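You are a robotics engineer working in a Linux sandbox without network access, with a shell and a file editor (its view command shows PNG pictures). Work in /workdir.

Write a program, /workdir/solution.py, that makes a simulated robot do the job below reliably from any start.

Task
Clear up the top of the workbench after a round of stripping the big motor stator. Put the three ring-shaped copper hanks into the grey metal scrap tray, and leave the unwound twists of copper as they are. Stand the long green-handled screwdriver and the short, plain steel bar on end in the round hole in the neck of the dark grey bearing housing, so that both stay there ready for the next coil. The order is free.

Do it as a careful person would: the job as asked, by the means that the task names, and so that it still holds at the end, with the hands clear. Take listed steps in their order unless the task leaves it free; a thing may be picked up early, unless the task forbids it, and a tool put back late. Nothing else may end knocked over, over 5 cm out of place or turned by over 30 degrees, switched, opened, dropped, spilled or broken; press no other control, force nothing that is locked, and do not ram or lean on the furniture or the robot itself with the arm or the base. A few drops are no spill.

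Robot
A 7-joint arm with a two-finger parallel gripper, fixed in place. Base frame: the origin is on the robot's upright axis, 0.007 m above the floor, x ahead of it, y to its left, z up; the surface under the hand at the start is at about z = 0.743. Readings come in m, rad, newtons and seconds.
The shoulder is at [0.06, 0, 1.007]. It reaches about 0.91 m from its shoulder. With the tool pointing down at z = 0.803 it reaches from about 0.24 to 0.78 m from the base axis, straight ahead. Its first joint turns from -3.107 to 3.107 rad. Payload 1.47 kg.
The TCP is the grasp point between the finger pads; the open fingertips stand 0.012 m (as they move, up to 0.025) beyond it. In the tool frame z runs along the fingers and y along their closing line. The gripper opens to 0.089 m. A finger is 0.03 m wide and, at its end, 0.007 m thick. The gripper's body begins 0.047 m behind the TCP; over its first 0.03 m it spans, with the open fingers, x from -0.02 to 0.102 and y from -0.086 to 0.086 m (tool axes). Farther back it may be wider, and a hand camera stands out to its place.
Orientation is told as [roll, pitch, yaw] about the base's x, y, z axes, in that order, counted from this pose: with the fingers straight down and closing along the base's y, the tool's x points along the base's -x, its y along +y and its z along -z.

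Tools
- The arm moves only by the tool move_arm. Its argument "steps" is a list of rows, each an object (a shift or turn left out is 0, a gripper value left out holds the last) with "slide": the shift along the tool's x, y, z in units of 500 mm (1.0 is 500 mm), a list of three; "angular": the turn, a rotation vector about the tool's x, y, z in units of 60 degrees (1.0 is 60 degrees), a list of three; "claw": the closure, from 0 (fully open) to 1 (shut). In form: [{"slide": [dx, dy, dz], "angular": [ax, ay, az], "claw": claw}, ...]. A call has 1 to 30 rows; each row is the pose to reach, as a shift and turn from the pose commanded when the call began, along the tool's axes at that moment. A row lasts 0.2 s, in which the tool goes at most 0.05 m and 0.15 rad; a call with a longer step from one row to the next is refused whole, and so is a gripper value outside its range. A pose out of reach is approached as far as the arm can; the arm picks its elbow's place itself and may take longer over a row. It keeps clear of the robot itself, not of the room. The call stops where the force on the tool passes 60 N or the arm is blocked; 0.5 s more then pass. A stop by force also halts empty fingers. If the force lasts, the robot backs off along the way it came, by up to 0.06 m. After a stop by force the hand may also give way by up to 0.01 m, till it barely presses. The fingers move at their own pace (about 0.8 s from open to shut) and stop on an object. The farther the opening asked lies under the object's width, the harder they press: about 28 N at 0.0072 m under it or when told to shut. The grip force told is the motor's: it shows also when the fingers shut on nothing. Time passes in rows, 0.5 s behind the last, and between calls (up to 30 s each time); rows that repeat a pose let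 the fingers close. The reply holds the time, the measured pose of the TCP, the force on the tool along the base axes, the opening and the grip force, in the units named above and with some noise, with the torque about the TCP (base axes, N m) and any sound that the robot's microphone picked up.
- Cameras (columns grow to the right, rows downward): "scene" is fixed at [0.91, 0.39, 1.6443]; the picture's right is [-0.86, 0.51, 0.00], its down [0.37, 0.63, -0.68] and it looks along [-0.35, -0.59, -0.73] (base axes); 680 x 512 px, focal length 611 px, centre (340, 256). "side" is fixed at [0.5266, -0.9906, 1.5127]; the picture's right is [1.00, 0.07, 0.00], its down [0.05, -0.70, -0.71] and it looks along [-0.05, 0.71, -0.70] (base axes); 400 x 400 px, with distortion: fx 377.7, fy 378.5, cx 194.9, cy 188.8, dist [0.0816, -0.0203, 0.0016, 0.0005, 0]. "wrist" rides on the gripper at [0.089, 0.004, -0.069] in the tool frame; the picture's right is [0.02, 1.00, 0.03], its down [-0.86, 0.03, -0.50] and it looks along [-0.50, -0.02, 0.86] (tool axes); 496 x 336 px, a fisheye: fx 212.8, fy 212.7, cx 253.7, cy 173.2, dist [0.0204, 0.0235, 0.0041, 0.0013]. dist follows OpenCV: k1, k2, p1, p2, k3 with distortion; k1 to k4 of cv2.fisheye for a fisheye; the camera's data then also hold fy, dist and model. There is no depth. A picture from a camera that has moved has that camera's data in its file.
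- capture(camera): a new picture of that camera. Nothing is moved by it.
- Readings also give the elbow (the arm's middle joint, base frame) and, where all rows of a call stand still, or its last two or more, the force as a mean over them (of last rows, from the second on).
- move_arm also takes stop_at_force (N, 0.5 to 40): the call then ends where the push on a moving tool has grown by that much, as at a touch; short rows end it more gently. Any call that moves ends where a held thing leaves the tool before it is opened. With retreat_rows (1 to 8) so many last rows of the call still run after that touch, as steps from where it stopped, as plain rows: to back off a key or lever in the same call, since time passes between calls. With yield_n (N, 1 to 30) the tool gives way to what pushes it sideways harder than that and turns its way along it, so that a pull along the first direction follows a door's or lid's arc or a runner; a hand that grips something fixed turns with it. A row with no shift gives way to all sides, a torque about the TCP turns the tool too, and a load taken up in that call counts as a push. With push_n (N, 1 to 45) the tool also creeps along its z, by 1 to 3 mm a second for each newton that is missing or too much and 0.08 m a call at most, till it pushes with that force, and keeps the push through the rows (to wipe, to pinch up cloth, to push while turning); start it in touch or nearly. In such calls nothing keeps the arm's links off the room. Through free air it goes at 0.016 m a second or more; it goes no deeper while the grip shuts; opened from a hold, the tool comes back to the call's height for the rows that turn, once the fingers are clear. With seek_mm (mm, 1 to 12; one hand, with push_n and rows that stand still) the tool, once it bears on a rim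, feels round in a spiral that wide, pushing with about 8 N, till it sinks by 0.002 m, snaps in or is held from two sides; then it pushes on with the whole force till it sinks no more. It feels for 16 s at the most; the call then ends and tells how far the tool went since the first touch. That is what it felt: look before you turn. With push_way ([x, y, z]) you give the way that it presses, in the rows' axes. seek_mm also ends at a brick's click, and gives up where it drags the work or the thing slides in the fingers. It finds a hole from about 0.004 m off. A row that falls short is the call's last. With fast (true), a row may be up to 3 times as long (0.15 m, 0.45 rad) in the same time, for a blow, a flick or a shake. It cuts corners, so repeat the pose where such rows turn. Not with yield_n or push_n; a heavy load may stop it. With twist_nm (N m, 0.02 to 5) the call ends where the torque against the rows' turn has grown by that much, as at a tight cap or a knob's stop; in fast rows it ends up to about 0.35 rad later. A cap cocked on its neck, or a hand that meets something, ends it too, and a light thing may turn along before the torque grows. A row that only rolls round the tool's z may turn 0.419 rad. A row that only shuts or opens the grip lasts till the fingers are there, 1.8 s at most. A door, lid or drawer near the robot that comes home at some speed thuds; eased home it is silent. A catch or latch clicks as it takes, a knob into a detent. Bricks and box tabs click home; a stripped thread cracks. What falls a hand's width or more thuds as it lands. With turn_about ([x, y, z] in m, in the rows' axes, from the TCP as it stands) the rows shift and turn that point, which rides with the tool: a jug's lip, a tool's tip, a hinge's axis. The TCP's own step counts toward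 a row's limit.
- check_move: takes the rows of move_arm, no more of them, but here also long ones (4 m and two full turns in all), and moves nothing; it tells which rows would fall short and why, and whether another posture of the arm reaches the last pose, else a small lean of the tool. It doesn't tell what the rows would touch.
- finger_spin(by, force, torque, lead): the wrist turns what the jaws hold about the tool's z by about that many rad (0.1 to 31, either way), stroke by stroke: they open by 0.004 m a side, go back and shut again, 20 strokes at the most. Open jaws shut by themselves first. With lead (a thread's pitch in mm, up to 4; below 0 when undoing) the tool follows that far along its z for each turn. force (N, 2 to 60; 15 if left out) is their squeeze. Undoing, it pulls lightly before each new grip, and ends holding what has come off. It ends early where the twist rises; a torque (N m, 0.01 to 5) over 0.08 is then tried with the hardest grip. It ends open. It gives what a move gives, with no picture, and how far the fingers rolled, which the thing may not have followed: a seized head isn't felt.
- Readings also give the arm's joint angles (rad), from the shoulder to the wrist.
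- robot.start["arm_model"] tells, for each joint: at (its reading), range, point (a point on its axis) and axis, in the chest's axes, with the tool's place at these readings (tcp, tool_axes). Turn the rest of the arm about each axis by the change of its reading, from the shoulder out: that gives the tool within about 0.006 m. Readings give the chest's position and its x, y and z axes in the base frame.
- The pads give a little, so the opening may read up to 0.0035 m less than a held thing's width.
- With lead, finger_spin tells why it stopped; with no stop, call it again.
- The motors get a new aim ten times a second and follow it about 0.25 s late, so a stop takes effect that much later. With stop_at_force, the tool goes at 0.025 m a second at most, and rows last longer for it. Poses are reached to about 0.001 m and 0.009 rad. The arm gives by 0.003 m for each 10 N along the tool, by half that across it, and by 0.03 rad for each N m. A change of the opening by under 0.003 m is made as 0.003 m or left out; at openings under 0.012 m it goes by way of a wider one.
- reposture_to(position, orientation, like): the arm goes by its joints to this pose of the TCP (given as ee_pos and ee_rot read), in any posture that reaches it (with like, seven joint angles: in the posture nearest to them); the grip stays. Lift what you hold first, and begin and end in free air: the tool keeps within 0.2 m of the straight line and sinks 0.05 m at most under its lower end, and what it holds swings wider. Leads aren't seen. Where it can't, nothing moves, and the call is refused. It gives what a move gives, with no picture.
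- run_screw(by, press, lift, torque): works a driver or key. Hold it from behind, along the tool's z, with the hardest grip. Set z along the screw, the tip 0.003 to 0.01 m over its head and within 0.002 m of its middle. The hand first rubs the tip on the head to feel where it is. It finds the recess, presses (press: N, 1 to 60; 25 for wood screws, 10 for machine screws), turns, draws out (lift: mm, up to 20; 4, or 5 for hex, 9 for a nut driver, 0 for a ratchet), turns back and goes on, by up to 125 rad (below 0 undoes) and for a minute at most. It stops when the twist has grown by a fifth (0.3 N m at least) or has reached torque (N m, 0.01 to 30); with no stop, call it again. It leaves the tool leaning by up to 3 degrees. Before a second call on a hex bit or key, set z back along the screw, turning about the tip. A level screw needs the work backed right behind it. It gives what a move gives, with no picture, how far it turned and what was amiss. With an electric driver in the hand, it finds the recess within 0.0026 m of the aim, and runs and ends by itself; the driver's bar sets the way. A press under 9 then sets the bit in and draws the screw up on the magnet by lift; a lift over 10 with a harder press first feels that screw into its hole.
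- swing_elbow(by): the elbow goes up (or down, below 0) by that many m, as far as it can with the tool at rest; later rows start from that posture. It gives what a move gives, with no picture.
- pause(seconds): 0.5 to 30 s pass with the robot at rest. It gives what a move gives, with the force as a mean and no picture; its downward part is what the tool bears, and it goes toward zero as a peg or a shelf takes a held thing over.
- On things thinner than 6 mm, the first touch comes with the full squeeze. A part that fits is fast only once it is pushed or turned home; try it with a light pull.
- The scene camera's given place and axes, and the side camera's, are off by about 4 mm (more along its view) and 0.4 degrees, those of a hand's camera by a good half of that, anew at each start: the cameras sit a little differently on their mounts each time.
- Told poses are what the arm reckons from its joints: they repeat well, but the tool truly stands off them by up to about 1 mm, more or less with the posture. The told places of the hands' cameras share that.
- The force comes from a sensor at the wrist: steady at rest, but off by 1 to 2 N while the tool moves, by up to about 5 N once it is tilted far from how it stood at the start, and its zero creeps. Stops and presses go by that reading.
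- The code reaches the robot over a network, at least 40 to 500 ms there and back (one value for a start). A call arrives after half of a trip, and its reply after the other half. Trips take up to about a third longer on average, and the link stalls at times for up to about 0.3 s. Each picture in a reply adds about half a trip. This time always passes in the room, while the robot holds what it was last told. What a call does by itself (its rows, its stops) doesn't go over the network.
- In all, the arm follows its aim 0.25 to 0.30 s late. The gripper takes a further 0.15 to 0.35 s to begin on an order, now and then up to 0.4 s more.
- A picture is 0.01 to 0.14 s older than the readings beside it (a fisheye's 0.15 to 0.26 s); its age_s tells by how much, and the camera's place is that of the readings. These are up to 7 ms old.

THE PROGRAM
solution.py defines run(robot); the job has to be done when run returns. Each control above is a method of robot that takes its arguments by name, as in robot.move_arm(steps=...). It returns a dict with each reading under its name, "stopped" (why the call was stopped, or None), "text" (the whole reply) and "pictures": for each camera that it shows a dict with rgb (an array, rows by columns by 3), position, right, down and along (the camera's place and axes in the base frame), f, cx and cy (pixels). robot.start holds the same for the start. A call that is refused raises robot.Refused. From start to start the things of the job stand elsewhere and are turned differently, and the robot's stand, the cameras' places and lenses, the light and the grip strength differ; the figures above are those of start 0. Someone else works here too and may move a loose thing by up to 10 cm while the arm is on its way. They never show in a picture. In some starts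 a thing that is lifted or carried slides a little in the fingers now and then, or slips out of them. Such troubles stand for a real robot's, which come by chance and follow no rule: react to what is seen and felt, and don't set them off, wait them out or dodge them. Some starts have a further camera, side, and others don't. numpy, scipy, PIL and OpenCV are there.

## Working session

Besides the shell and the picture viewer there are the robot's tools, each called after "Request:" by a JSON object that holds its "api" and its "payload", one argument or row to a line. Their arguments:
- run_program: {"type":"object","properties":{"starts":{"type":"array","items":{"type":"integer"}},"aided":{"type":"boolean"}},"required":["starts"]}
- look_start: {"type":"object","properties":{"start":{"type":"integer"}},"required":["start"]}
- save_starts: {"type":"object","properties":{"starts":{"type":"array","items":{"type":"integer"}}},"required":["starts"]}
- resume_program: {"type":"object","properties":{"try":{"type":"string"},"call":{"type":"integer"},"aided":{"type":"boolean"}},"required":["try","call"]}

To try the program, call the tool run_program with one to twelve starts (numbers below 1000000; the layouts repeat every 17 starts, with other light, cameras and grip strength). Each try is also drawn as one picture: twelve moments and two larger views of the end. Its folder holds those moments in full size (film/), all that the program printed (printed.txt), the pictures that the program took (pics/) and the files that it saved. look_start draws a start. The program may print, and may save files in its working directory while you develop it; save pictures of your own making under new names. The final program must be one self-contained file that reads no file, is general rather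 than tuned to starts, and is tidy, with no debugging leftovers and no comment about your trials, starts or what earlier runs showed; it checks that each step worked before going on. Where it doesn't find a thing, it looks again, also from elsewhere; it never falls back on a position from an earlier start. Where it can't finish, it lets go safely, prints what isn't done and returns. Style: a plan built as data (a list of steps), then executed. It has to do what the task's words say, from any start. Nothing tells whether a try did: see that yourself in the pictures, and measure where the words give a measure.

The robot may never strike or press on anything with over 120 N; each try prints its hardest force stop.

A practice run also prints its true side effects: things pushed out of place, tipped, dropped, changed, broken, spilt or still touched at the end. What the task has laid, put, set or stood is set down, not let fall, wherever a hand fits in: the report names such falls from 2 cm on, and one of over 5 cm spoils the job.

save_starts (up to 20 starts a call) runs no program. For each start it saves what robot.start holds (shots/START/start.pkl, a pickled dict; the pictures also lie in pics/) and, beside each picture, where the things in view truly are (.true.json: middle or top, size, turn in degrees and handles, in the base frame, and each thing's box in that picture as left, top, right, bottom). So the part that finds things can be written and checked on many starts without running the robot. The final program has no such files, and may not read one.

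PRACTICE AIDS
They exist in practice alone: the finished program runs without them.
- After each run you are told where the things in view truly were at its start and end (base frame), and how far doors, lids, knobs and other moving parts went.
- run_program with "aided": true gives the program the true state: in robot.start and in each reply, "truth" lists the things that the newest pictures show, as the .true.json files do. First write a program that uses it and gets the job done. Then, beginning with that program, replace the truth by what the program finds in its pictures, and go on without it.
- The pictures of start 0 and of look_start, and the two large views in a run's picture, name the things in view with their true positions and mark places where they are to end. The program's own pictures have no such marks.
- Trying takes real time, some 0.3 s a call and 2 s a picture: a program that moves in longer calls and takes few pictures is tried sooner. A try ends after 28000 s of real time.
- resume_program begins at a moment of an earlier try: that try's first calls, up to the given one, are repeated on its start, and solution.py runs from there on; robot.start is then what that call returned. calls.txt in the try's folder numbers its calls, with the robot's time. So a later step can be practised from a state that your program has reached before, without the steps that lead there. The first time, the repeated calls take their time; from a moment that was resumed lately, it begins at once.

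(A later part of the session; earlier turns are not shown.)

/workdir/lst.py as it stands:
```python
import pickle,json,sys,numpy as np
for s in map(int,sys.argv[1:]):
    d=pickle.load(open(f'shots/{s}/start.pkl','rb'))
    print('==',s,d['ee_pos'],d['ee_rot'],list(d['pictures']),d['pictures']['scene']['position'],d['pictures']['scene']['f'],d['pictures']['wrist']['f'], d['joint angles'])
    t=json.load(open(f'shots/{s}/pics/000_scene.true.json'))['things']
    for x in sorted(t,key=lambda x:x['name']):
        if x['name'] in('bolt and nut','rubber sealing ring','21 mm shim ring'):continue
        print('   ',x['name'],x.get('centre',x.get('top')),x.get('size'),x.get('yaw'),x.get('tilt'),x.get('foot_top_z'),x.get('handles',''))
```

```bash
cd /workdir; python3 lst.py 17 34 24 41 58; python3 lst.py $(seq 18 33) | grep ==
```

```text
== 17 [0.1868, -0.4612, 1.0681] [0.0, -0.002, 0.0] ['scene', 'wrist', 'side'] [ 0.4233 -0.8161  1.6754] 448.5 242.0 [-1.288, -0.005, -0.016, 1.756, 0.002, 1.389, 1.838]
    bearing housing [0.417, -0.431, 0.779] [0.15, 0.167, 0.072] -132.0 0 [0.743, 0.815] 
    copper scrap tray [0.831, -0.032, 0.746] [0.318, 0.222] -132.0 None None 
    flat screwdriver [0.51, -0.519, 0.755] [0.324, 0.03, 0.03] 22.0 2 [0.733, 0.776] 
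    marker pen [0.32, -0.701, 0.751] [0.105, 0.013, 0.015] 144.0 0 [0.743, 0.758] 
    press lever [0.242, -0.605, 0.922] None None None None [[0.335, -0.566, 0.899]]
    press ram [0.164, -0.666, 0.845] None None None None 
    steel bar [0.662, -0.357, 0.748] [0.18, 0.011, 0.01] -54.0 0 [0.743, 0.754] 
    tied copper hank [0.621, -0.184, 0.755] [0.14, 0.091, 0.024] -58.0 0 [0.743, 0.767] 
    tied copper hank [0.514, -0.286, 0.755] [0.14, 0.091, 0.024] -143.0 0 [0.743, 0.767] 
    tied copper hank [0.572, -0.39, 0.755] [0.14, 0.091, 0.024] -118.0 0 [0.743, 0.767] 
== 34 [0.3881, -0.0507, 1.075] [0.003, 0.0, -0.002] ['scene', 'wrist', 'side'] [1.0153 0.491  1.4886] 500.0 211.0 [1.126, -0.895, -0.796, 2.15, -0.593, 1.684, -2.66]
    bearing housing bore [0.417, -0.431, 0.758] [0.042, 0.042] -132.0 None None 
    copper scrap tray [0.831, -0.033, 0.746] [0.318, 0.222] -132.0 None None 
    flat screwdriver [0.509, -0.519, 0.755] [0.324, 0.03, 0.03] 22.0 2 [0.733, 0.776] 
    steel bar [0.662, -0.358, 0.748] [0.18, 0.011, 0.01] -54.0 0 [0.743, 0.754] 
    tied copper hank [0.621, -0.184, 0.755] [0.14, 0.091, 0.024] -58.0 0 [0.743, 0.767] 
    tied copper hank [0.513, -0.286, 0.755] [0.14, 0.091, 0.024] -143.0 0 [0.743, 0.767] 
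    tied copper hank [0.572, -0.39, 0.755] [0.14, 0.091, 0.024] -118.0 0 [0.743, 0.767] 
== 24 [0.3307, 0.2927, 1.0158] [0.0, 0.0, 0.0] ['scene', 'wrist', 'side'] [ 0.6883 -0.3858  1.4541] 496.0 241.7 [0.796, -0.265, 0.024, 2.175, 0.007, 1.23, -2.323]
    bearing housing [0.285, 0.094, 0.789] [0.15, 0.167, 0.072] -103.0 0 [0.753, 0.825] 
    bearing housing bore [0.285, 0.094, 0.768] [0.042, 0.042] -103.0 None None 
    burnt copper coil [0.611, 0.528, 0.976] None None None None 
    burnt copper coil [0.646, 0.488, 1.012] None None None None 
    burnt copper coil [0.694, 0.428, 0.999] None None None None 
    burnt copper coil [0.597, 0.556, 0.914] None None None None 
    burnt copper coil [0.597, 0.547, 0.876] None None None None 
    copper scrap tray [0.276, 0.658, 0.755] [0.309, 0.241] -84.0 None None 
    flat screwdriver [0.421, 0.093, 0.765] [0.324, 0.03, 0.03] 70.0 2 [0.743, 0.786] 
    half drawn copper coil [0.558, 0.275, 0.789] None None None None 
    motor stator [0.673, 0.454, 0.962] [0.453, 0.36, 0.417] -55.0 0 [0.753, 1.17] 
    pulled copper coil [0.434, 0.426, 0.762] None None None None 
    steel bar [0.404, 0.315, 0.758] [0.18, 0.011, 0.01] -6.0 0 [0.753, 0.764] 
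    tied copper hank [0.24, 0.411, 0.763] [0.133, 0.087, 0.021] 174.0 0 [0.753, 0.774] 
    tied copper hank [0.259, 0.269, 0.763] [0.133, 0.087, 0.021] -82.0 0 [0.753, 0.774] 
    tied copper hank [0.391, 0.228, 0.763] [0.133, 0.087, 0.021] -93.0 0 [0.753, 0.774] 
== 41 [0.3808, 0.0845, 1.1096] [0.002, -0.001, 0.0] ['scene', 'wrist', 'side'] [-0.0664  1.1155  1.4073] 472.1 242.5 [1.417, -0.77, -0.723, 2.056, -0.483, 1.695, -2.354]
    bearing housing [0.285, 0.094, 0.789] [0.15, 0.167, 0.072] -103.0 0 [0.753, 0.825] 
    bearing housing bore [0.285, 0.094, 0.768] [0.042, 0.042] -103.0 None None 
    copper scrap tray [0.276, 0.658, 0.755] [0.309, 0.241] -84.0 None None 
    flat screwdriver [0.421, 0.093, 0.765] [0.324, 0.03, 0.03] 70.0 2 [0.743, 0.786] 
    half drawn copper coil [0.558, 0.275, 0.789] None None None None 
    hex bolt [0.523, -0.08, 0.758] [0.037, 0.011, 0.009] 61.0 0 [0.753, 0.763] 
    hex nut [0.502, -0.104, 0.757] [0.02, 0.017, 0.008] -80.0 0 [0.753, 0.761] 
    press lever [0.305, -0.163, 0.932] None None None None [[0.339, -0.067, 0.909]]
    steel bar [0.404, 0.315, 0.758] [0.18, 0.011, 0.01] -6.0 0 [0.753, 0.764] 
    tied copper hank [0.24, 0.411, 0.763] [0.133, 0.087, 0.021] 174.0 0 [0.753, 0.774] 
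    tied copper hank [0.259, 0.269, 0.763] [0.133, 0.087, 0.021] -82.0 0 [0.753, 0.774] 
    tied copper hank [0.391, 0.228, 0.763] [0.133, 0.087, 0.021] -93.0 0 [0.753, 0.774] 
== 58 [0.2988, 0.3944, 1.0319] [0.0, 0.0, 0.0] ['scene', 'wrist', 'side'] [-0.2714  0.9344  1.4788] 495.2 248.3 [1.018, -0.061, 0.009, 1.922, 0.0, 1.281, -2.115]
    bearing housing [0.285, 0.094, 0.789] [0.15, 0.167, 0.072] -103.0 0 [0.753, 0.825] 
    bearing housing bore [0.285, 0.094, 0.768] [0.042, 0.042] -103.0 None None 
    burnt copper coil [0.611, 0.528, 0.976] None None None None 
    burnt copper coil [0.597, 0.556, 0.914] None None None None 
    burnt copper coil [0.597, 0.547, 0.876] None None None None 
    burnt copper coil [0.608, 0.528, 0.845] None None None None 
    copper scrap tray [0.276, 0.658, 0.755] [0.309, 0.241] -84.0 None None 
    copper scrap tray [0.276, 0.658, 0.779] [0.324, 0.256, 0.051] -84.0 0 [0.753, 0.804] 
    flat screwdriver [0.421, 0.093, 0.765] [0.324, 0.03, 0.03] 70.0 2 [0.743, 0.786] 
    half drawn copper coil [0.558, 0.275, 0.789] None None None None 
    motor stator [0.673, 0.454, 0.962] [0.453, 0.36, 0.417] -55.0 0 [0.753, 1.17] 
    pulled copper coil [0.434, 0.426, 0.762] None None None None 
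    steel bar [0.404, 0.315, 0.758] [0.18, 0.011, 0.01] -6.0 0 [0.753, 0.764] 
    tied copper hank [0.24, 0.411, 0.763] [0.133, 0.087, 0.021] 174.0 0 [0.753, 0.774] 
    tied copper hank [0.259, 0.269, 0.763] [0.133, 0.087, 0.021] -82.0 0 [0.753, 0.774] 
    tied copper hank [0.391, 0.228, 0.763] [0.133, 0.087, 0.021] -93.0 0 [0.753, 0.774] 
== 18 [0.3893, -0.0794, 1.0642] [-0.002, 0.002, 0.0] ['scene', 'wrist', 'side'] [ 0.5413 -0.3843  1.657 ] 482.6 226.5 [-1.707, -1.047, 0.853, 2.143, 0.728, 1.78, 2.14]
== 19 [0.4144, -0.2066, 1.0468] [0.0, 0.0, 0.0] ['scene', 'wrist', 'side'] [ 0.2533 -0.799   1.6839] 441.2 235.8 [-0.691, -0.237, 0.145, 2.058, 0.035, 1.318, 2.583]
== 20 [0.3851, -0.1357, 1.1074] [-0.002, 0.0, -0.002] ['scene', 'wrist', 'side'] [ 0.7625 -0.3794  1.6028] 454.7 234.4 [-1.637, -0.742, 0.799, 2.007, 0.508, 1.684, 2.22]
== 21 [0.0956, 0.3873, 1.0798] [-0.002, 0.002, 0.0] ['scene', 'wrist', 'side'] [0.9671 0.1271 1.4477] 464.6 220.2 [1.478, -0.302, 0.002, 2.026, 0.002, 1.419, -1.663]
== 22 [0.4344, 0.2845, 1.0864] [0.0, 0.002, 0.0] ['scene', 'wrist', 'side'] [0.2333 1.0169 1.5704] 453.1 229.1 [0.642, -0.026, 0.007, 1.73, 0.0, 1.44, -2.492]
== 23 [-0.0176, 0.4375, 1.0426] [0.0, 0.0, 0.0] ['scene', 'wrist', 'side'] [0.7832 0.9083 1.6653] 624.6 208.0 [1.73, -0.119, 0.016, 1.953, 0.002, 1.307, -1.396]
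== 24 [0.3307, 0.2927, 1.0158] [0.0, 0.0, 0.0] ['scene', 'wrist', 'side'] [ 0.6883 -0.3858  1.4541] 496.0 241.7 [0.796, -0.265, 0.024, 2.175, 0.007, 1.23, -2.323]
== 25 [0.4653, -0.1353, 1.0424] [0.0, 0.002, 0.0] ['scene', 'wrist', 'side'] [ 0.7699 -0.4766  1.5413] 453.6 235.3 [-0.892, -0.202, 0.517, 2.009, 0.103, 1.312, 2.731]
== 26 [0.2643, 0.3077, 1.0487] [0.0, -0.001, 0.0] ['scene', 'wrist', 'side'] [ 0.3859 -0.9558  1.5898] 703.4 234.4 [0.979, -0.372, 0.005, 2.176, 0.0, 1.337, -2.157]
== 27 [0.4037, 0.2263, 1.0607] [0.0, 0.002, 0.0] ['scene', 'wrist', 'side'] [ 1.2058 -0.1484  1.6555] 516.6 241.0 [0.929, -0.243, -0.305, 2.012, -0.073, 1.361, -2.494]
== 28 [0.4015, -0.2297, 1.0911] [0.0, 0.0, 0.0] ['scene', 'wrist', 'side'] [ 1.0735 -0.4328  1.5692] 470.0 235.2 [-0.719, -0.225, 0.112, 1.922, 0.024, 1.443, 2.527]
== 29 [0.2721, -0.4275, 1.062] [0.0, 0.0, 0.0] ['scene', 'wrist', 'side'] [0.9738 0.4264 1.45  ] 497.9 225.1 [-1.098, -0.009, -0.01, 1.777, 0.0, 1.372, 2.032]
== 30 [0.2083, -0.3529, 1.0972] [0.0, 0.0, 0.004] ['scene', 'wrist', 'side'] [1.0958 0.3058 1.4828] 492.0 238.6 [-1.183, -0.319, 0.009, 1.991, 0.003, 1.468, 1.963]
== 31 [0.4022, 0.3511, 1.0735] [0.0, 0.0, 0.0] ['scene', 'wrist', 'side'] [0.9649 0.5052 1.5026] 494.6 208.9 [0.771, 0.04, 0.028, 1.689, -0.002, 1.414, -2.342]
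== 32 [0.3731, 0.1193, 1.089] [0.0, 0.0, 0.002] ['scene', 'wrist', 'side'] [ 0.7758 -0.6209  1.9443] 622.6 233.4 [1.215, -0.627, -0.597, 2.133, -0.337, 1.55, -2.424]
== 33 [0.4397, 0.0255, 1.0894] [0.0, 0.0, 0.0] ['scene', 'wrist', 'side'] [ 0.2643 -0.9723  1.414 ] 474.3 230.6 [1.414, -0.719, -0.918, 1.984, -0.552, 1.635, -2.545]
```

```bash
mkdir -p /workdir/dev; cd /workdir; cat > dev/base0.py <<'E'
import numpy as np, pickle, time
from scipy.spatial.transform import Rotation as Rot
np.set_printoptions(precision=4,suppress=True,linewidth=200)
R0=np.diag([-1.,1,-1]); UP=np.array([0,0,1.]); SH=np.array([.06,0,1.007])
def unit(v): v=np.asarray(v,float); return v/np.linalg.norm(v)
def rot(v): return Rot.from_rotvec(v).as_matrix()
def compose(p,tilt,spin):
    az=np.arctan2(p[1],p[0]-.06)
    return rot([0,0,az])@rot([tilt[1],-tilt[0],0])@rot([0,0,spin])@np.diag([1.,-1,-1])
def split(p,R):
    az=np.arctan2(p[1],p[0]-.06)
    L=rot([0,0,-az])@R@np.diag([1.,-1,-1])
    z=L[:,2]; ax=np.cross(UP,z); n=np.linalg.norm(ax)
    w=ax/max(n,1e-9)*np.arctan2(n,z[2])
    S=rot(-w)@L
    return np.array([-w[1],w[0]]),np.arctan2(S[1,0],S[0,0])
class Arm:
    def __init__(s,robot): s.r=robot; s.take(robot.start); s.log=[]; s.truth=robot.start.get('truth')
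    def take(s,o):
        s.o=o; s.p=np.array(o['ee_pos']); s.R=Rot.from_euler('xyz',o['ee_rot']).as_matrix()@R0; s.q=np.array(o['joint angles']); return o
    def rows(s,poses,claw=None):
        out=[]
        for p,R in poses:
            r={'slide':list(map(float,s.R.T@(p-s.p)/.5)),'angular':list(map(float,Rot.from_matrix(s.R.T@R).as_rotvec()/np.radians(60)))}
            if claw is not None: r['claw']=float(claw)
            out.append(r)
        return out
    def go(s,p,R,step=.035,claw=None,**k):
        p=np.array(p,float)
        t0,s0=split(s.p,s.R); t1,s1=split(p,R)
        if abs(s0)>2.3 and s0*s.q[6]>0: s0-=np.sign(s0)*2*np.pi
        n=int(max(np.linalg.norm(p-s.p)/step,(np.linalg.norm(t1-t0)+abs(s1-s0)+np.linalg.norm((p-s.p)[:2])*2)/.12))+1
        poses=[(s.p+(p-s.p)*f,compose(s.p+(p-s.p)*f,t0+(t1-t0)*f,s0+(s1-s0)*f)) for f in np.arange(1,n+1)/n]
        for i in range(0,n,30):
            o=s.take(s.r.move_arm(steps=s.rows(poses[i:i+30],claw),**k))
            if o['stopped']: break
        print('go t=%.1f'%o['time_s'],p,'err',s.p-p,round(Rot.from_matrix(s.R.T@R).magnitude(),3),'q',s.q,'F',o['ft_force'],'T',o['torque'],'w',o['width'],o['stopped'],list(o.get('pictures',{})))
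        return o
    def grip(s,claw):
        o=s.take(s.r.move_arm(steps=[{'claw':float(claw)}]*2)); print('grip',claw,o['width'],o['gripper_force'],o['ft_force'],o['torque'],o['stopped']); return o
    def cap(s,c):
        o=s.r.capture(camera=c); s.log.append(dict(cam=c,pic=o['pictures'][c],truth=o.get('truth'),p=s.p,R=s.R,q=s.q)); return o
    def save(s): pickle.dump(s.log,open('log.pkl','wb'))
def find(truth,name): return [t for t in truth if t['name']==name]
E
cat > dev/e1.py <<'E'
def run(robot):
    a=Arm(robot); T=a.truth
    print(T)
    bar=find(T,'steel bar')[0]; z0=bar['foot_top_z'][0]
    ang=np.radians(bar['yaw']+103.6); u=np.array([np.cos(ang),np.sin(ang),0]); v=np.array([u[1],-u[0],0])
    O=np.array(bar['centre'])-.37*u-.115*v; O[2]=z0
    B=lambda a,b,c:O+a*u+b*v+c*UP
    for q in [(.2,-.08,.28),(.4,-.08,.25),(.58,-.1,.25),(.36,0,.13),(.2,.03,.15),(.16,-.07,.12)]:
        p=B(*q); a.go(p,compose(p,[.5,0],0)); o=a.cap('wrist')
    print({k:v for k,v in o.items() if k not in('pictures',)})
    print(a.o['text'])
    a.cap('scene');a.cap('side')
    p=B(.3,-.1,.3); a.go(p,compose(p,[0,0],0))
    print(robot.check_move(steps=a.rows([(B(.37,.115,.01),a.R),(B(.7,0,.03),a.R)])))
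    cam=robot.start['pictures']['scene']
    p=cam['position']+cam['along']*.42
    x=-cam['right'];y=cam['along']; z=np.cross(x,y)
    if z[2]>0: y=-y;z=-z
    R=np.c_[x,y,z]
    print(robot.check_move(steps=a.rows([(p,R)])))
    a.go(p+z*.08,R); a.cap('scene'); a.grip(1); a.cap('scene')
    a.go(p+z*.08,R@rot([0,0,np.pi/2*np.sign(-a.q[6])])); a.cap('scene')
    for c in (.8,.6,.4,.2,0):
        a.grip(c)
        if c in(.6,0): a.cap('scene');a.cap('wrist')
    a.save()
E
cat dev/base0.py dev/e1.py > solution.py
```

```text
(no output)
```

Request:
{"api": "run_program", "payload": {
  "starts": [3],
  "aided": true
}}

```text
start 3: the program ran to its end; ended at 42 s after 34 calls; force stops 0; side effects: none; picture: runs/004_start3/film.png
truly, at the start (base frame, m): tied copper hank middle [0.609, 0.384, 0.755], turned -176.0 degrees; copper scrap tray top [0.598, 0.646, 0.747], turned -86.0 degrees; tied copper hank middle [0.585, 0.251, 0.755], turned -89.0 degrees; tied copper hank middle [0.718, 0.211, 0.755], turned -95.0 degrees; flat screwdriver middle [0.747, 0.071, 0.756], turned 70.0 degrees; bearing housing bore top [0.618, 0.085, 0.76], turned -84.0 degrees; steel bar middle [0.747, 0.3, 0.75], turned -8.0 degrees; press lever middle [0.629, -0.174, 0.924], turned to -0.0 degrees (shut 0.0, open 100.0); bearing housing middle [0.618, 0.085, 0.781], turned -84.0 degrees
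truly, at the end (base frame, m): tied copper hank middle [0.609, 0.384, 0.755], turned -176.0 degrees; copper scrap tray top [0.598, 0.646, 0.747], turned -86.0 degrees; tied copper hank middle [0.585, 0.251, 0.755], turned -89.0 degrees; tied copper hank middle [0.718, 0.211, 0.755], turned -95.0 degrees; flat screwdriver middle [0.747, 0.071, 0.756], turned 70.0 degrees; bearing housing bore top [0.618, 0.085, 0.76], turned -84.0 degrees; steel bar middle [0.747, 0.3, 0.75], turned -8.0 degrees; press lever middle [0.629, -0.174, 0.924], turned to -0.0 degrees (shut 0.0, open 100.0)
truly, parts that move: press lever turns from 0 (shut) to 100 (open) degrees: -0 at the start, -0 to -0 on the way, -0 at the end; press ram slides from 0 (shut) to 38 (open) mm: -0 at the start, -0 to -0 on the way, -0 at the end
5], 'size': [0.141, 0.092, 0.02], 'yaw': -176.0, 'tilt': 0, 'foot_top_z': [0.745, 0.765]}, {'name': 'copper scrap tray', 'top': [0.598, 0.646, 0.747], 'size': [0.325, 0.248], 'yaw': -86.0}, {'name': 'tied copper hank', 'centre': [0.585, 0.251, 0.755], 'size': [0.141, 0.092, 0.02], 'yaw': -89.0, 'tilt': 0, 'foot_top_z': [0.745, 0.765]}, {'name': 'tied copper hank', 'centre': [0.718, 0.211, 0.755], 'size': [0.141, 0.092, 0.02], 'yaw': -95.0, 'tilt': 0, 'foot_top_z': [0.745, 0.765]}, {'name': 'flat screwdriver', 'centre': [0.747, 0.071, 0.756], 'size': [0.324, 0.03, 0.03], 'yaw': 70.0, 'tilt': 2, 'foot_top_z': [0.735, 0.778]}, {'name': 'bearing housing bore', 'top': [0.618, 0.085, 0.76], 'size': [0.042, 0.042], 'yaw': -84.0}, {'name': 'steel bar', 'centre': [0.747, 0.3, 0.75], 'size': [0.18, 0.011, 0.01], 'yaw': -8.0, 'tilt': 0, 'foot_top_z': [0.745, 0.755]}, {'name': 'bearing housing', 'centre': [0.618, 0.085, 0.781], 'size': [0.15, 0.167, 0.072], 'yaw': -84.0, 'tilt':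 0, 'foot_top_z': [0.745, 0.817]}, {'name': 'press lever', 'centre': [0.629, -0.174, 0.924], 'handles': [[0.667, -0.08, 0.901]], 'moves': 'turns', 'axis': [0.96, -0.28, 0.0], 'pivot': [0.601, -0.331, 0.96], 'now': -0.0, 'shut_open': [0.0, 100.0]}, {'name': 'pulled copper coil', 'centre': [0.782, 0.41, 0.753], 'corners': [[0.819, 0.487, 0.753], [0.819, 0.487, 0.753], [0.742, 0.374, 0.753], [0.79, 0.345, 0.753]], 'top_z': 0.753}, {'name': '21 mm shim ring', 'centre': [0.774, -0.004, 0.746], 'size': [0.021, 0.021, 0.003], 'yaw': -118.0, 'tilt': 0, 'foot_top_z': [0.745, 0.748]}, {'name': 'half drawn copper coil', 'centre': [0.9, 0.254, 0.78], 'corners': [[1.037, 0.407, 0.817], [1.037, 0.407, 0.817], [0.844, 0.061, 0.749], [0.844, 0.061, 0.749]], 'top_z': 0.817}], 'pictures': {}}
go t=28.6 [ 0.6792 -0.0927  1.3053] err [-0.     -0.0003 -0.0004] 0.004 q [ 0.845  0.417 -1.031  1.145 -0.541  1.21   2.67 ] F [0.1, 0.0, -0.3] T [-0.03, 0.0, 0.0] w 0.0888 None []
grip 1 0.0 22.5 [0.2, 0.0, -0.2] [-0.02, 0.02, -0.02] None
go t=34.4 [ 0.6792 -0.0927  1.3053] err [-0.0001  0.      0.    ] 0.006 q [ 0.724  0.354 -0.817  1.141 -0.667  1.246  1.15 ] F [0.5, 0.1, -0.2] T [-0.04, 0.04, -0.05] w 0.0 None []
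grip 0.8 0.0179 0.0 [0.4, 0.3, -0.2] [-0.04, 0.03, -0.06] None
grip 0.6 0.036 0.1 [0.2, 0.2, -0.2] [-0.03, 0.03, -0.04] None
grip 0.4 0.0528 0.1 [0.3, 0.2, -0.2] [-0.04, 0.02, -0.05] None
grip 0.2 0.0707 0.2 [0.3, 0.2, -0.2] [-0.04, 0.02, -0.05] None
grip 0 0.0888 0.0 [0.3, 0.3, -0.2] [-0.05, 0.02, -0.06] None
```

```bash
cd /workdir; cut -c1-700 runs/004_start3/printed.txt | head -32; ls runs/004_start3 runs/004_start3/pics; head -5 runs/004_start3/calls.txt | cut -c1-200; python3 -c "
import pickle,numpy as np,cv2
from PIL import Image
L=pickle.load(open('runs/004_start3/log.pkl','rb'))
w=[cv2.resize(l['pic']['rgb'],None,fx=1.3,fy=1.3,interpolation=cv2.INTER_CUBIC) for l in L if l['cam']=='wrist']
Image.fromarray(np.vstack([np.hstack(w[:3]),np.hstack(w[3:6])])).save('/tmp/w.png')
w=[l['pic']['rgb'] for l in L if l['cam']=='scene']
Image.fromarray(np.vstack([np.hstack(w[:3]),np.hstack(w[3:6])])).save('/tmp/s.png')
"
```

```text
[{'name': 'tied copper hank', 'centre': [0.609, 0.384, 0.755], 'size': [0.141, 0.092, 0.02], 'yaw': -176.0, 'tilt': 0, 'foot_top_z': [0.745, 0.765]}, {'name': 'copper scrap tray', 'top': [0.598, 0.646, 0.747], 'size': [0.325, 0.248], 'yaw': -86.0}, {'name': 'tied copper hank', 'centre': [0.585, 0.251, 0.755], 'size': [0.141, 0.092, 0.02], 'yaw': -89.0, 'tilt': 0, 'foot_top_z': [0.745, 0.765]}, {'name': 'tied copper hank', 'centre': [0.718, 0.211, 0.755], 'size': [0.141, 0.092, 0.02], 'yaw': -95.0, 'tilt': 0, 'foot_top_z': [0.745, 0.765]}, {'name': 'flat screwdriver', 'centre': [0.747, 0.071, 0.756], 'size': [0.324, 0.03, 0.03], 'yaw': 70.0, 'tilt': 2, 'foot_top_z': [0.735, 0.778]}, {'name': 
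go t=7.8 [0.5695 0.1118 1.025 ] err [-0.0009 -0.0001 -0.0005] 0.008 q [ 0.787 -0.215 -0.55   2.265 -0.218  0.562  0.157] F [0.0, 0.2, -0.2] T [-0.03, -0.02, -0.02] w 0.0888 None []
go t=9.8 [0.55   0.3108 0.995 ] err [0.0006 0.0011 0.0008] 0.007 q [ 0.953  0.056 -0.391  2.091  0.045  0.506 -0.031] F [0.2, 0.0, 0.0] T [0.02, 0.0, -0.01] w 0.0888 None []
go t=11.8 [0.5125 0.488  0.995 ] err [-0.0007 -0.0002 -0.0006] 0.005 q [ 1.103  0.33  -0.312  1.751  0.171  0.576 -0.11 ] F [0.0, 0.0, -0.1] T [0.0, 0.01, -0.01] w 0.0888 None []
go t=14.2 [0.6335 0.2788 0.875 ] err [0.0001 0.0005 0.0008] 0.005 q [ 0.784  0.431 -0.326  1.976  0.405  0.271 -0.3  ] F [0.2, 0.2, -0.3] T [0.0, -0.01, -0.03] w 0.0888 None []
go t=15.9 [0.679  0.1225 0.895 ] err [-0.0001 -0.0004  0.0004] 0.002 q [ 0.613  0.386 -0.419  1.995  0.41   0.311 -0.295] F [-0.1, 0.5, -0.3] T [-0.04, -0.04, -0.05] w 0.0888 None []
go t=17.4 [0.5834 0.0729 0.865 ] err [-0.0003 -0.0012  0.0007] 0.005 q [ 0.641  0.155 -0.452  2.419  0.389  0.086 -0.307] F [0.0, -0.1, -0.2] T [-0.02, -0.01, -0.02] w 0.0888 None []
{'stopped': None, 'text': 'taken', 'taken': '', 'truth': [{'name': 'tied copper hank', 'centre': [0.609, 0.384, 0.755], 'size': [0.141, 0.092, 0.02], 'yaw': -176.0, 'tilt': 0, 'foot_top_z': [0.745, 0.765]}, {'name': 'copper scrap tray', 'top': [0.598, 0.646, 0.747], 'size': [0.325, 0.248], 'yaw': -86.0}, {'name': 'tied copper hank', 'centre': [0.585, 0.251, 0.755], 'size': [0.141, 0.092, 0.02], 'yaw': -89.0, 'tilt': 0, 'foot_top_z': [0.745, 0.765]}, {'name': 'tied copper hank', 'centre': [0.718, 0.211, 0.755], 'size': [0.141, 0.092, 0.02], 'yaw': -95.0, 'tilt': 0, 'foot_top_z': [0.745, 0.765]}, {'name': 'flat screwdriver', 'centre': [0.747, 0.071, 0.756], 'size': [0.324, 0.03, 0.03], 'yaw': 
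time_s: 17.4
ee_pos: [0.5831, 0.0717, 0.8657]
ee_rot: [0.0, 0.505, -3.002]
ft_force: [0.0, -0.1, -0.2]
torque: [-0.02, -0.01, -0.02]
width: 0.0888
gripper_force: 0.1
joint angles: [0.641, 0.155, -0.452, 2.419, 0.389, 0.086, -0.307]
elbow: [0.1471, 0.037, 1.2891]
joints allow a turn about the tool's z of: [4.014, -4.014]
chest position: [-0.0001, 0.0001, 1.0072]
chest axes: [[1.0, 0.0, 0.0], [0.0, 1.0, 0.0], [0.0, 0.0, 1.0]]
go t=19.8 [0.5399 0.2094 1.045 ] err [ 0.0019  0.0005 -0.0002] 0.005 q [ 0.934  0.194 -0.586  1.614  0.106  1.372 -0.075] F [0.3, -0.1, 0.0] T [0.02, 0.02, -0.02] w 0.0888 None []
{'stopped': None, 'text': 'would fall short: row 1, 2 (row 1: the arm is stretched; short by 0.043 m and 0.0 rad; no clear posture reaches the last pose from here)', 'would fall short': 'row 1, 2 (row 1: the arm is stretched; short by 0.043 m and 0.0 rad; no clear posture reaches the last pose from here)', 'truth': [{'name': 'tied copper hank', 'centre': [0.609, 0.384, 0.755], 'size': [0.141, 0.092, 0.02], 'yaw': -176.0, 'tilt': 0, 'foot_top_z': [0.745, 0.765]}, {'name': 'copper scrap tray', 'top': [0.598, 0.646, 0.747], 'size': [0.325, 0.248], 'yaw': -86.0}, {'name': 'tied copper hank', 'centre': [0.585, 0.251, 0.755], 'size': [0.141, 0.092, 0.02], 'yaw': -89.0, 'tilt': 0, 'foot_top_z': [0.
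{'stopped': None, 'text': 'every row is in reach', 'every row is in reach': '', 'truth': [{'name': 'tied copper hank', 'centre': [0.609, 0.384, 0.755], 'size': [0.141, 0.092, 0.02], 'yaw': -176.0, 'tilt': 0, 'foot_top_z': [0.745, 0.765]}, {'name': 'copper scrap tray', 'top': [0.598, 0.646, 0.747], 'size': [0.325, 0.248], 'yaw': -86.0}, {'name': 'tied copper hank', 'centre': [0.585, 0.251, 0.755], 'size': [0.141, 0.092, 0.02], 'yaw': -89.0, 'tilt': 0, 'foot_top_z': [0.745, 0.765]}, {'name': 'tied copper hank', 'centre': [0.718, 0.211, 0.755], 'size': [0.141, 0.092, 0.02], 'yaw': -95.0, 'tilt': 0, 'foot_top_z': [0.745, 0.765]}, {'name': 'flat screwdriver', 'centre': [0.747, 0.071, 0.756], 'siz
go t=28.6 [ 0.6792 -0.0927  1.3053] err [-0.     -0.0003 -0.0004] 0.004 q [ 0.845  0.417 -1.031  1.145 -0.541  1.21   2.67 ] F [0.1, 0.0, -0.3] T [-0.03, 0.0, 0.0] w 0.0888 None []
grip 1 0.0 22.5 [0.2, 0.0, -0.2] [-0.02, 0.02, -0.02] None
go t=34.4 [ 0.6792 -0.0927  1.3053] err [-0.0001  0.      0.    ] 0.006 q [ 0.724  0.354 -0.817  1.141 -0.667  1.246  1.15 ] F [0.5, 0.1, -0.2] T [-0.04, 0.04, -0.05] w 0.0 None []
grip 0.8 0.0179 0.0 [0.4, 0.3, -0.2] [-0.04, 0.03, -0.06] None
grip 0.6 0.036 0.1 [0.2, 0.2, -0.2] [-0.03, 0.03, -0.04] None
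grip 0.4 0.0528 0.1 [0.3, 0.2, -0.2] [-0.04, 0.02, -0.05] None
grip 0.2 0.0707 0.2 [0.3, 0.2, -0.2] [-0.04, 0.02, -0.05] None
grip 0 0.0888 0.0 [0.3, 0.3, -0.2] [-0.05, 0.02, -0.06] None
runs/004_start3:
calls.txt
film
film.png
log.pkl
pics
printed.txt
solution.py

runs/004_start3/pics:
000_scene.json
000_scene.png
000_side.json
000_side.png
000_wrist.json
000_wrist.png
004_wrist.json
004_wrist.png
006_wrist.json
006_wrist.png
009_wrist.json
009_wrist.png
011_wrist.json
011_wrist.png
013_wrist.json
013_wrist.png
016_wrist.json
016_wrist.png
017_scene.json
017_scene.png
018_side.json
018_side.png
025_scene.json
025_scene.png
027_scene.json
027_scene.png
029_scene.json
029_scene.png
032_scene.json
032_scene.png
033_wrist.json
033_wrist.png
037_scene.json
037_scene.png
038_wrist.json
038_wrist.png
1 6.6 s move_arm
2 7.8 s move_arm
3 7.9 s capture
4 9.8 s move_arm
5 9.9 s capture
```

View /tmp/w.png

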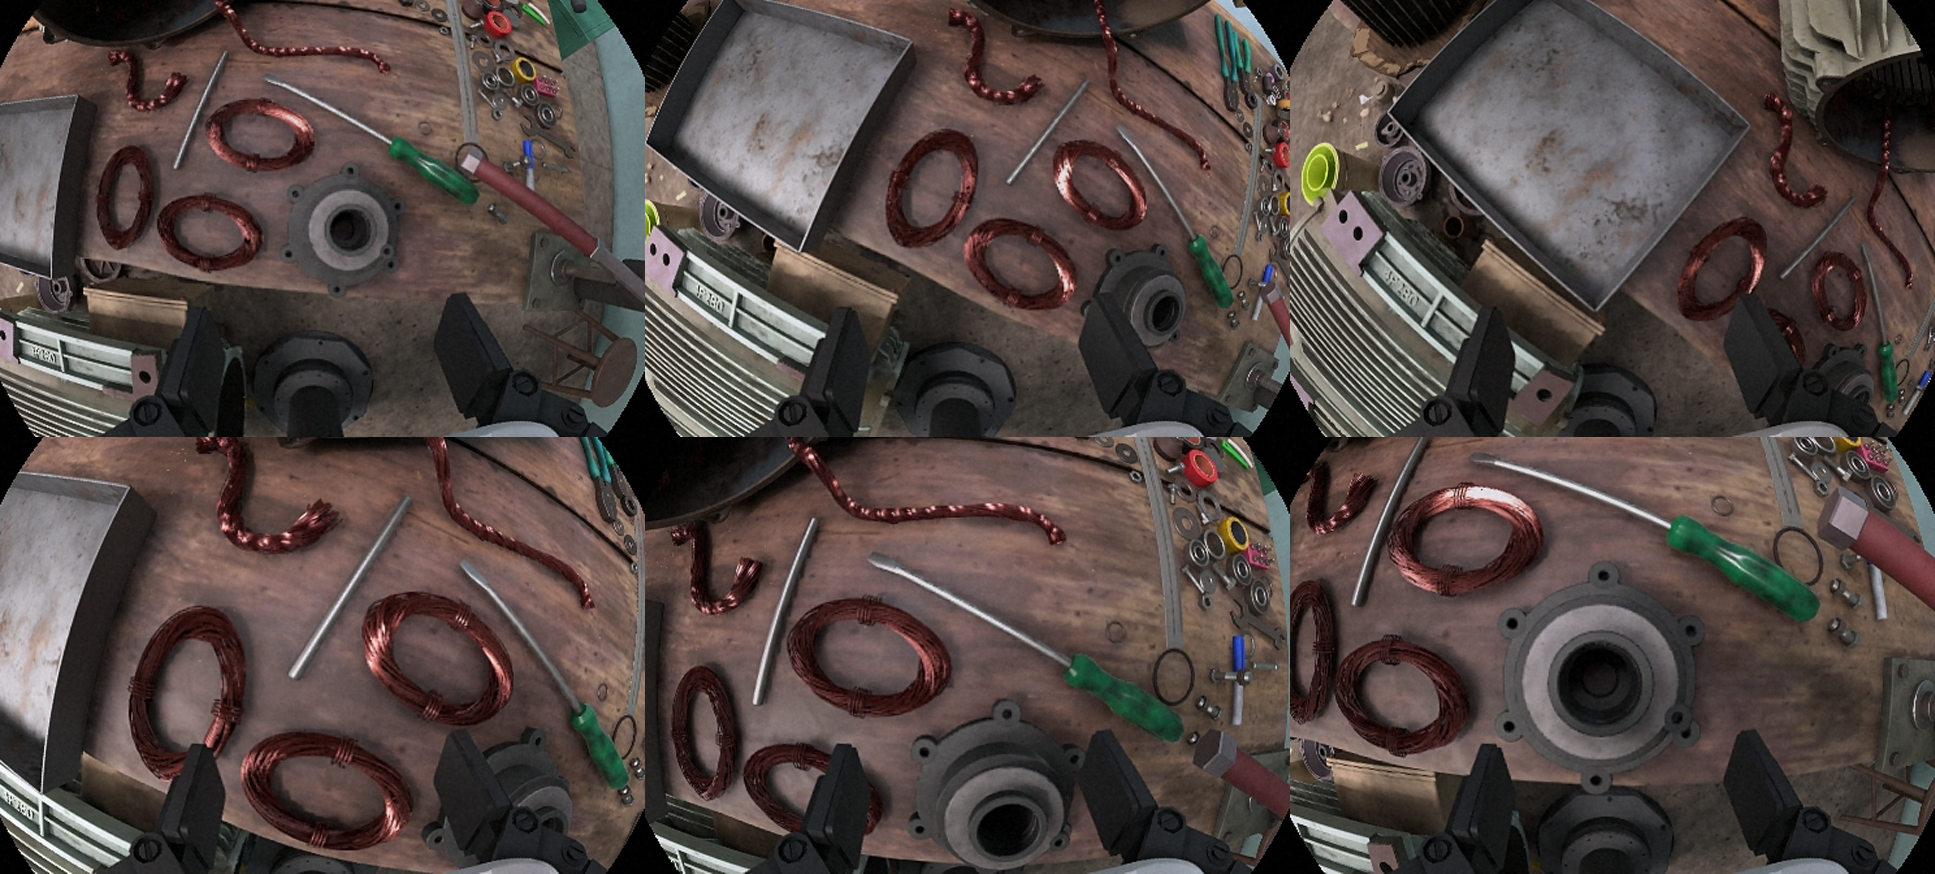

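View /tmp/s.png

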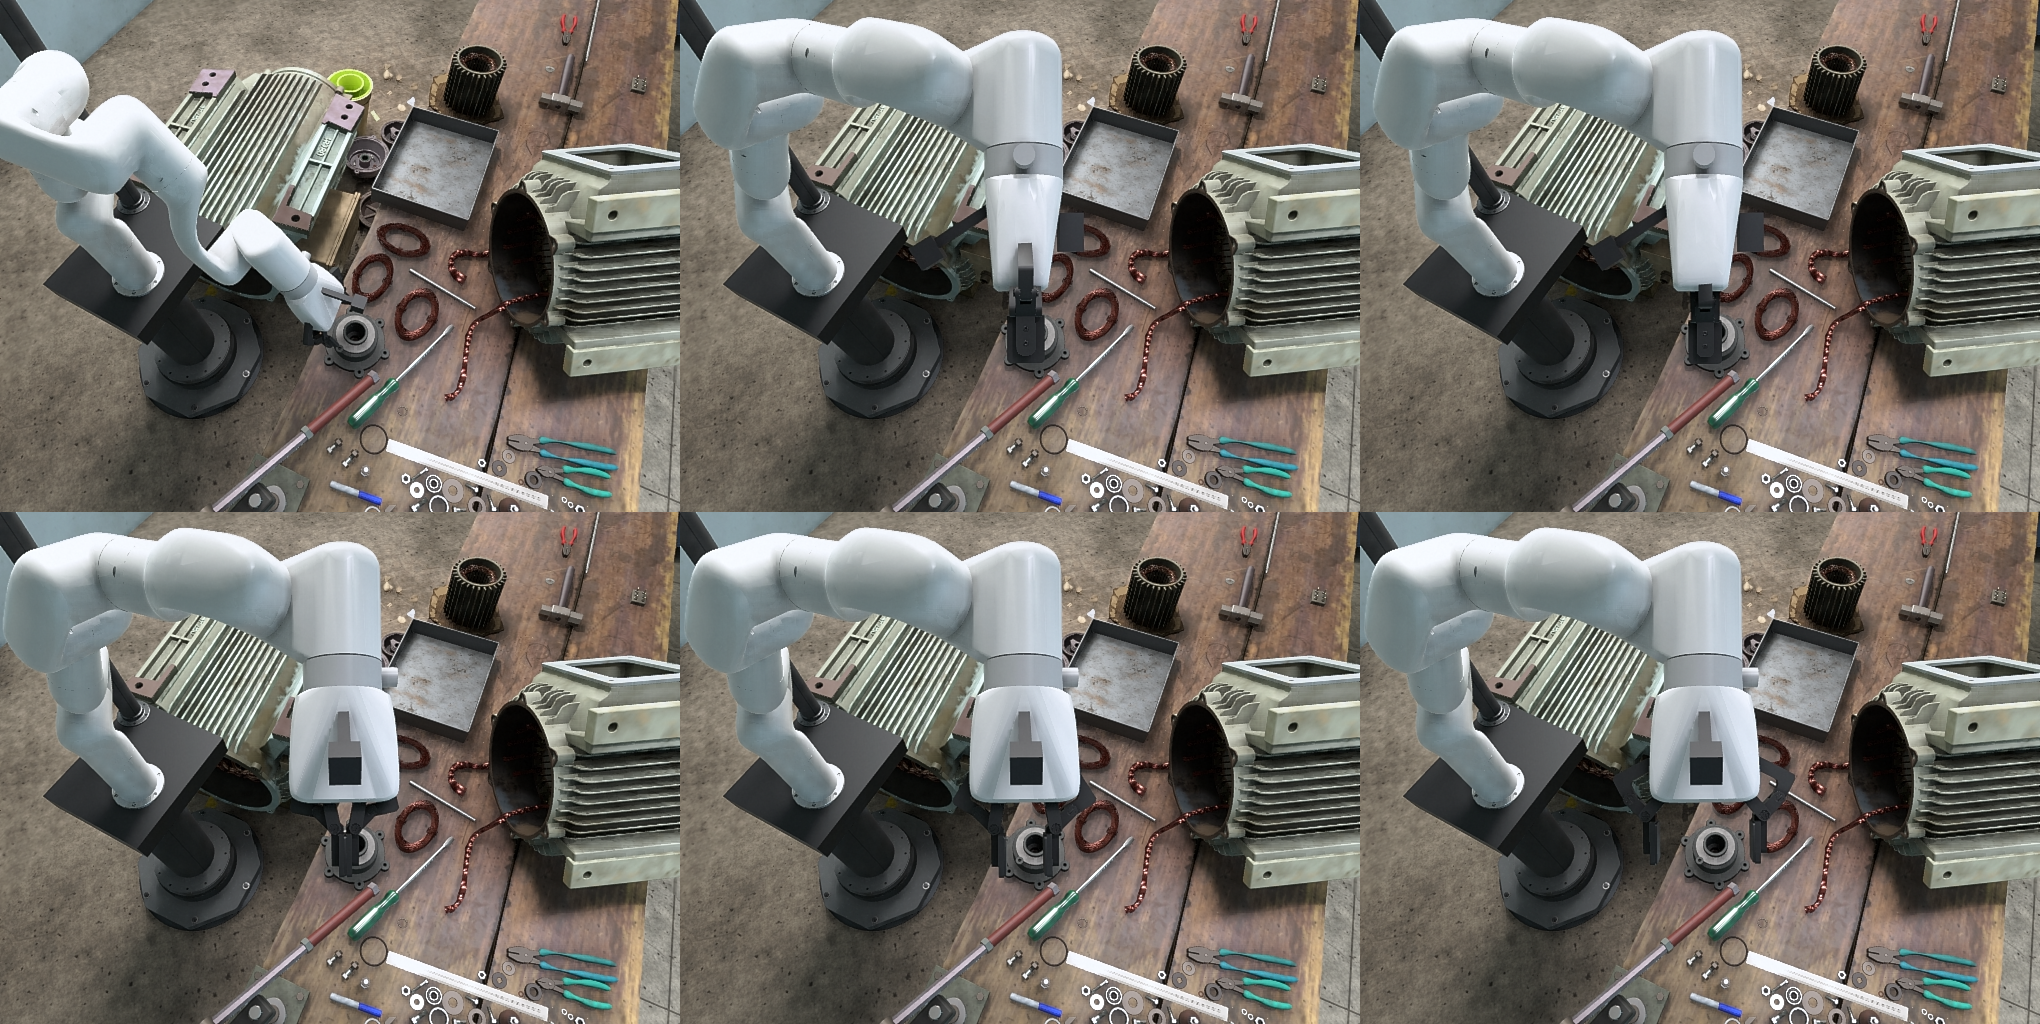

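```bash
cd /workdir; cat > dev/e2.py <<'E'
def run(robot):
    a=Arm(robot); T=a.truth
    bar=find(T,'steel bar')[0]; z0=bar['foot_top_z'][0]
    ang=np.radians(bar['yaw']+103.6); u=np.array([np.cos(ang),np.sin(ang),0]); v=np.array([u[1],-u[0],0])
    O=np.array(bar['centre'])-.37*u-.115*v; O[2]=z0
    B=lambda a,b,c:O+a*u+b*v+c*UP
    def show(n,cam='scene'):
        o=a.cap(cam)
        for t in find(o['truth'],n): print('   ',n,t['centre'],t['yaw'],t['tilt'],t['foot_top_z'],'in tool',a.R.T@(np.array(t['centre'])-a.p))
    def wait(s=1):
        o=a.take(robot.pause(seconds=s)); print('   pause',o['ft_force'],o['torque'],o['width'],o['gripper_force']); return o
    def frame(d,alpha):
        x=d*np.cos(alpha)+UP*np.sin(alpha); z=d*np.sin(alpha)-UP*np.cos(alpha); return np.c_[x,np.cross(z,x),z]
    H=np.array(find(T,'bearing housing')[0]['centre']);H[2]=z0
    p=B(.4,-.08,.25); a.go(p,compose(p,[0,0],0),claw=.5)
    # hank
    tray=np.array(find(T,'copper scrap tray')[0]['top'])
    hs=sorted(find(T,'tied copper hank'),key=lambda h:-np.array(h['centre'])@u)
    for i,h in enumerate(hs):
        c=np.array(h['centre']); y=np.radians(h['yaw']); e=np.array([np.cos(y),np.sin(y),0]); n=np.cross(UP,e)
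        if i==0:
            e*=np.sign(e@v); g=c-e*(h['size'][0]/2-.009); d=np.cross(UP,e)
        else:
            n*=np.sign(n@v); g=c-n*(h['size'][1]/2-.009); d=np.cross(UP,n)
        R=frame(d,0)
        if i==1: R=rot(-d*.45)@R
        g[2]=z0+.003+(.013 if i==1 else 0); g=g-R[:,2]*.025
        a.go(g+UP*.08,R,claw=.5); a.go(g,R,step=.01,stop_at_force=5); a.grip(1); a.go(g+UP*.1,R); o=wait(); show('tied copper hank','wrist')
        if i==0: print(o['text'])
        goal=tray+[-.08*u-.03*v,.055*u-.05*v,.05*u+.05*v][i]; sh=goal-c; sh[2]=0
        a.go(g+UP*.1+sh,R); a.go(g+sh+UP*.03,R); a.go(g+sh-UP*.005,R,step=.005,stop_at_force=5); wait(); a.grip(.6); a.go(g+sh+UP*.1,R)
    # screwdriver
    sd=find(T,'flat screwdriver')[0]; c=np.array(sd['centre']); y=np.radians(sd['yaw']); d=np.array([np.cos(y),np.sin(y),0])
    R=frame(-d,0); g=c+d*.015; g[2]=z0+.027
    a.go(g+UP*.12+d*.06-v*.05,R,claw=.6); a.go(g+UP*.03,R); a.go(g-UP*.01,R,step=.005,stop_at_force=3);print(a.o['text']); wait(); a.go(g,R); a.grip(1)
    a.go(g+UP*.03,R); wait(); show('flat screwdriver')
    p=g+UP*.05+u*.15-v*.08; a.go(p,R); a.go(p+UP*.2,R)
    tip=np.array([-.147,0,.017])
    R=frame(v,np.pi/2)
    g=H+v*.010+UP*.09-R@tip
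    a.go(g+u*.1,R); a.go(g,R); wait(); show('flat screwdriver'); a.cap('wrist')
    a.go(g-UP*.09,R,step=.005,stop_at_force=4); wait(); show('flat screwdriver'); print('tip z',(a.p+a.R@tip)[2]-z0)
    t=a.p+a.R@tip+UP*.001; R=frame(v,np.pi/2-.11); a.go(t-R@tip,R,step=.004,stop_at_force=3); wait();show('flat screwdriver')
    a.grip(.7); a.go(a.p-v*.06,R); show('flat screwdriver'); wait(20); show('flat screwdriver')
    a.go(a.p+u*.2,R)
    # bar
    c=np.array(bar['centre']); y=np.radians(bar['yaw']); d=np.array([np.cos(y),np.sin(y),0]); al=.35
    R=frame(d,al); corner=np.array([-.015,0,.025]); g=c-d*.03; g[2]=z0+.001; g=g-R@corner
    a.go(g+UP*.15,R,claw=.6); a.go(g+UP*.02,R); a.go(g-UP*.01,R,step=.005,stop_at_force=3); wait(); g=a.p+UP*.002; a.go(g,R); a.grip(1)
    tip=R.T@(c+d*.09-g)
    a.go(g+UP*.1,R); wait(); show('steel bar','wrist')
    R=frame(v,np.pi/2-al)@rot([0,0,np.pi]); R=rot([0,0,-.9])@R
    g=H-v*.006+UP*.09-R@tip
    a.go(g+u*.12,R); a.go(g,R); wait(); show('steel bar'); a.cap('wrist')
    a.go(g-UP*.09,R,step=.005,stop_at_force=4); wait(); show('steel bar'); print('tip z',(a.p+a.R@tip)[2]-z0)
    a.grip(.7); a.go(a.p-unit(R[:,2]*[1,1,0])*.1,R); show('steel bar'); wait(30); show('steel bar'); show('flat screwdriver')
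    a.save()
E
cat dev/base0.py dev/e2.py > solution.py
```

```text
(no output)
```

Request:
{"api": "run_program", "payload": {
  "starts": [5],
  "aided": true
}}

```text
start 5: the program crashed; ended at 70 s after 35 calls; force stops 0; side effects: hank is still touched; picture: runs/005_start5/film.png
truly, at the start (base frame, m): tied copper hank middle [0.549, 0.37, 0.77], turned -15.0 degrees; copper scrap tray top [0.544, 0.64, 0.761], turned -90.0 degrees; tied copper hank middle [0.542, 0.217, 0.77], turned -84.0 degrees; tied copper hank middle [0.65, 0.185, 0.77], turned -91.0 degrees; flat screwdriver middle [0.683, 0.05, 0.77], turned 68.0 degrees; steel bar middle [0.681, 0.279, 0.764], turned -11.0 degrees; press lever middle [0.544, -0.189, 0.937], turned to -0.0 degrees (shut 0.0, open 100.0); bearing housing middle [0.551, 0.054, 0.794], turned -98.0 degrees; press ram middle [0.529, -0.287, 0.86], slid to -0.0 (shut 0.0, open 0.038); bolt and nut middle [0.585, -0.165, 0.766], turned -107.0 degrees; rubber sealing ring middle [0.663, -0.102, 0.76], turned -89.0 degrees; bolt and nut middle [0.633, -0.154, 0.766], turned -110.0 degrees; bolt and nut middle [0.668, -0.165, 0.785], turned -74.0 degrees
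truly, at the end (base frame, m): tied copper hank middle [0.511, 0.56, 0.773], turned -15.0 degrees; copper scrap tray top [0.544, 0.64, 0.761], turned -90.0 degrees; tied copper hank middle [0.488, 0.679, 0.773], turned -72.0 degrees; tied copper hank middle [0.611, 0.494, 0.866], turned -88.0 degrees; flat screwdriver middle [0.683, 0.05, 0.77], turned 68.0 degrees; steel bar middle [0.681, 0.279, 0.764], turned -11.0 degrees; copper scrap tray middle [0.544, 0.64, 0.785], turned -90.0 degrees; pulled copper coil middle [0.72, 0.387, 0.767]; half drawn copper coil middle [0.831, 0.227, 0.794]; motor stator middle [0.96, 0.395, 0.967], turned -59.0 degrees
truly, parts that move: press lever turns from 0 (shut) to 100 (open) degrees: -0 at the start, -0 to -0 on the way, -0 at the end; press ram slides from 0 (shut) to 38 (open) mm: -0 at the start, -0 to -0 on the way, -0 at the end
02] 0.0132 27.9
grip 0.6 0.0355 0.1 [0.9, 0.5, 0.0] [-0.08, 0.11, -0.04] None
go t=51.3 [0.4449 0.6878 0.8965] err [-0.0031 -0.009  -0.0517] 0.006 q [ 1.255  1.326 -0.44   0.429  0.038  1.185 -0.501] F [1.2, 0.3, 0.0] T [-0.05, 0.17, -0.02] w 0.0355 None []
go t=55.7 [0.614  0.1856 0.866 ] err [-0.0005 -0.0006  0.0013] 0.006 q [ 0.656  0.508 -0.4    1.693  0.232  0.984 -1.374] F [0.2, 0.3, -0.2] T [-0.06, 0.04, 0.0] w 0.0444 None []
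go t=59.5 [0.614  0.1856 0.786 ] err [-0.0007 -0.     -0.0011] 0.004 q [ 0.642  0.641 -0.37   1.74   0.304  0.813 -1.428] F [0.1, 0.2, -0.1] T [-0.05, 0.01, 0.0] w 0.0444 None []
grip 1 0.0187 28.0 [0.3, -0.4, 0.4] [0.19, 0.01, -0.02] None
go t=62.9 [0.614  0.1856 0.886 ] err [ 0.0006 -0.0001 -0.0004] 0.004 q [ 0.654  0.492 -0.4    1.656  0.211  1.038 -1.367] F [-0.1, 0.1, -2.8] T [-0.03, 0.07, -0.01] w 0.0187 None []
   pause [0.0, -0.1, -2.4] [0.01, 0.09, 0.0] 0.0187 28.3
    tied copper hank [0.511, 0.56, 0.773] -15.0 0 [0.761, 0.785] in tool [ 0.3724 -0.1087  0.1125]
    tied copper hank [0.488, 0.679, 0.773] -72.0 0 [0.761, 0.785] in tool [ 0.4911 -0.1334  0.1122]
    tied copper hank [0.65, 0.186, 0.871] -91.0 0 [0.859, 0.883] in tool [0.0001 0.0354 0.0153]
go t=67.3 [0.5557 0.6928 0.886 ] err [ 0.0232 -0.2042 -0.0011] 0.057 q [ 0.794  1.222 -0.215  0.365  0.199  1.56  -0.892] F [0.1, -0.4, -2.2] T [0.03, 0.09, 0.0] w 0.0187 None []
go t=68.5 [0.5557 0.6928 0.816 ] err [ 0.0227 -0.203   0.0682] 0.057 q [ 0.794  1.236 -0.215  0.342  0.202  1.569 -0.888] F [0.1, -0.1, -2.1] T [0.0, 0.09, 0.0] w 0.0187 None []
Traceback (most recent call last):
  File "solution.py", line 75, in run
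    a.go(g+UP*.1+sh,R); a.go(g+sh+UP*.03,R); a.go(g+sh-UP*.005,R,step=.005,stop_at_force=5); wait(); a.grip(.6); a.go(g+sh+UP*.1,R)
                                             ~~~~^^^^^^^^^^^^^^^^^^^^^^^^^^^^^^^^^^^^^^^^^^
  File "solution.py", line 35, in go
    o=s.take(s.r.move_arm(steps=s.rows(poses[i:i+30],claw),**k))
             ~~~~~~~~~~~~^^^^^^^^^^^^^^^^^^^^^^^^^^^^^^^^^^^^^^
Refused: row 1 steps farther than a row can; nothing moved
```

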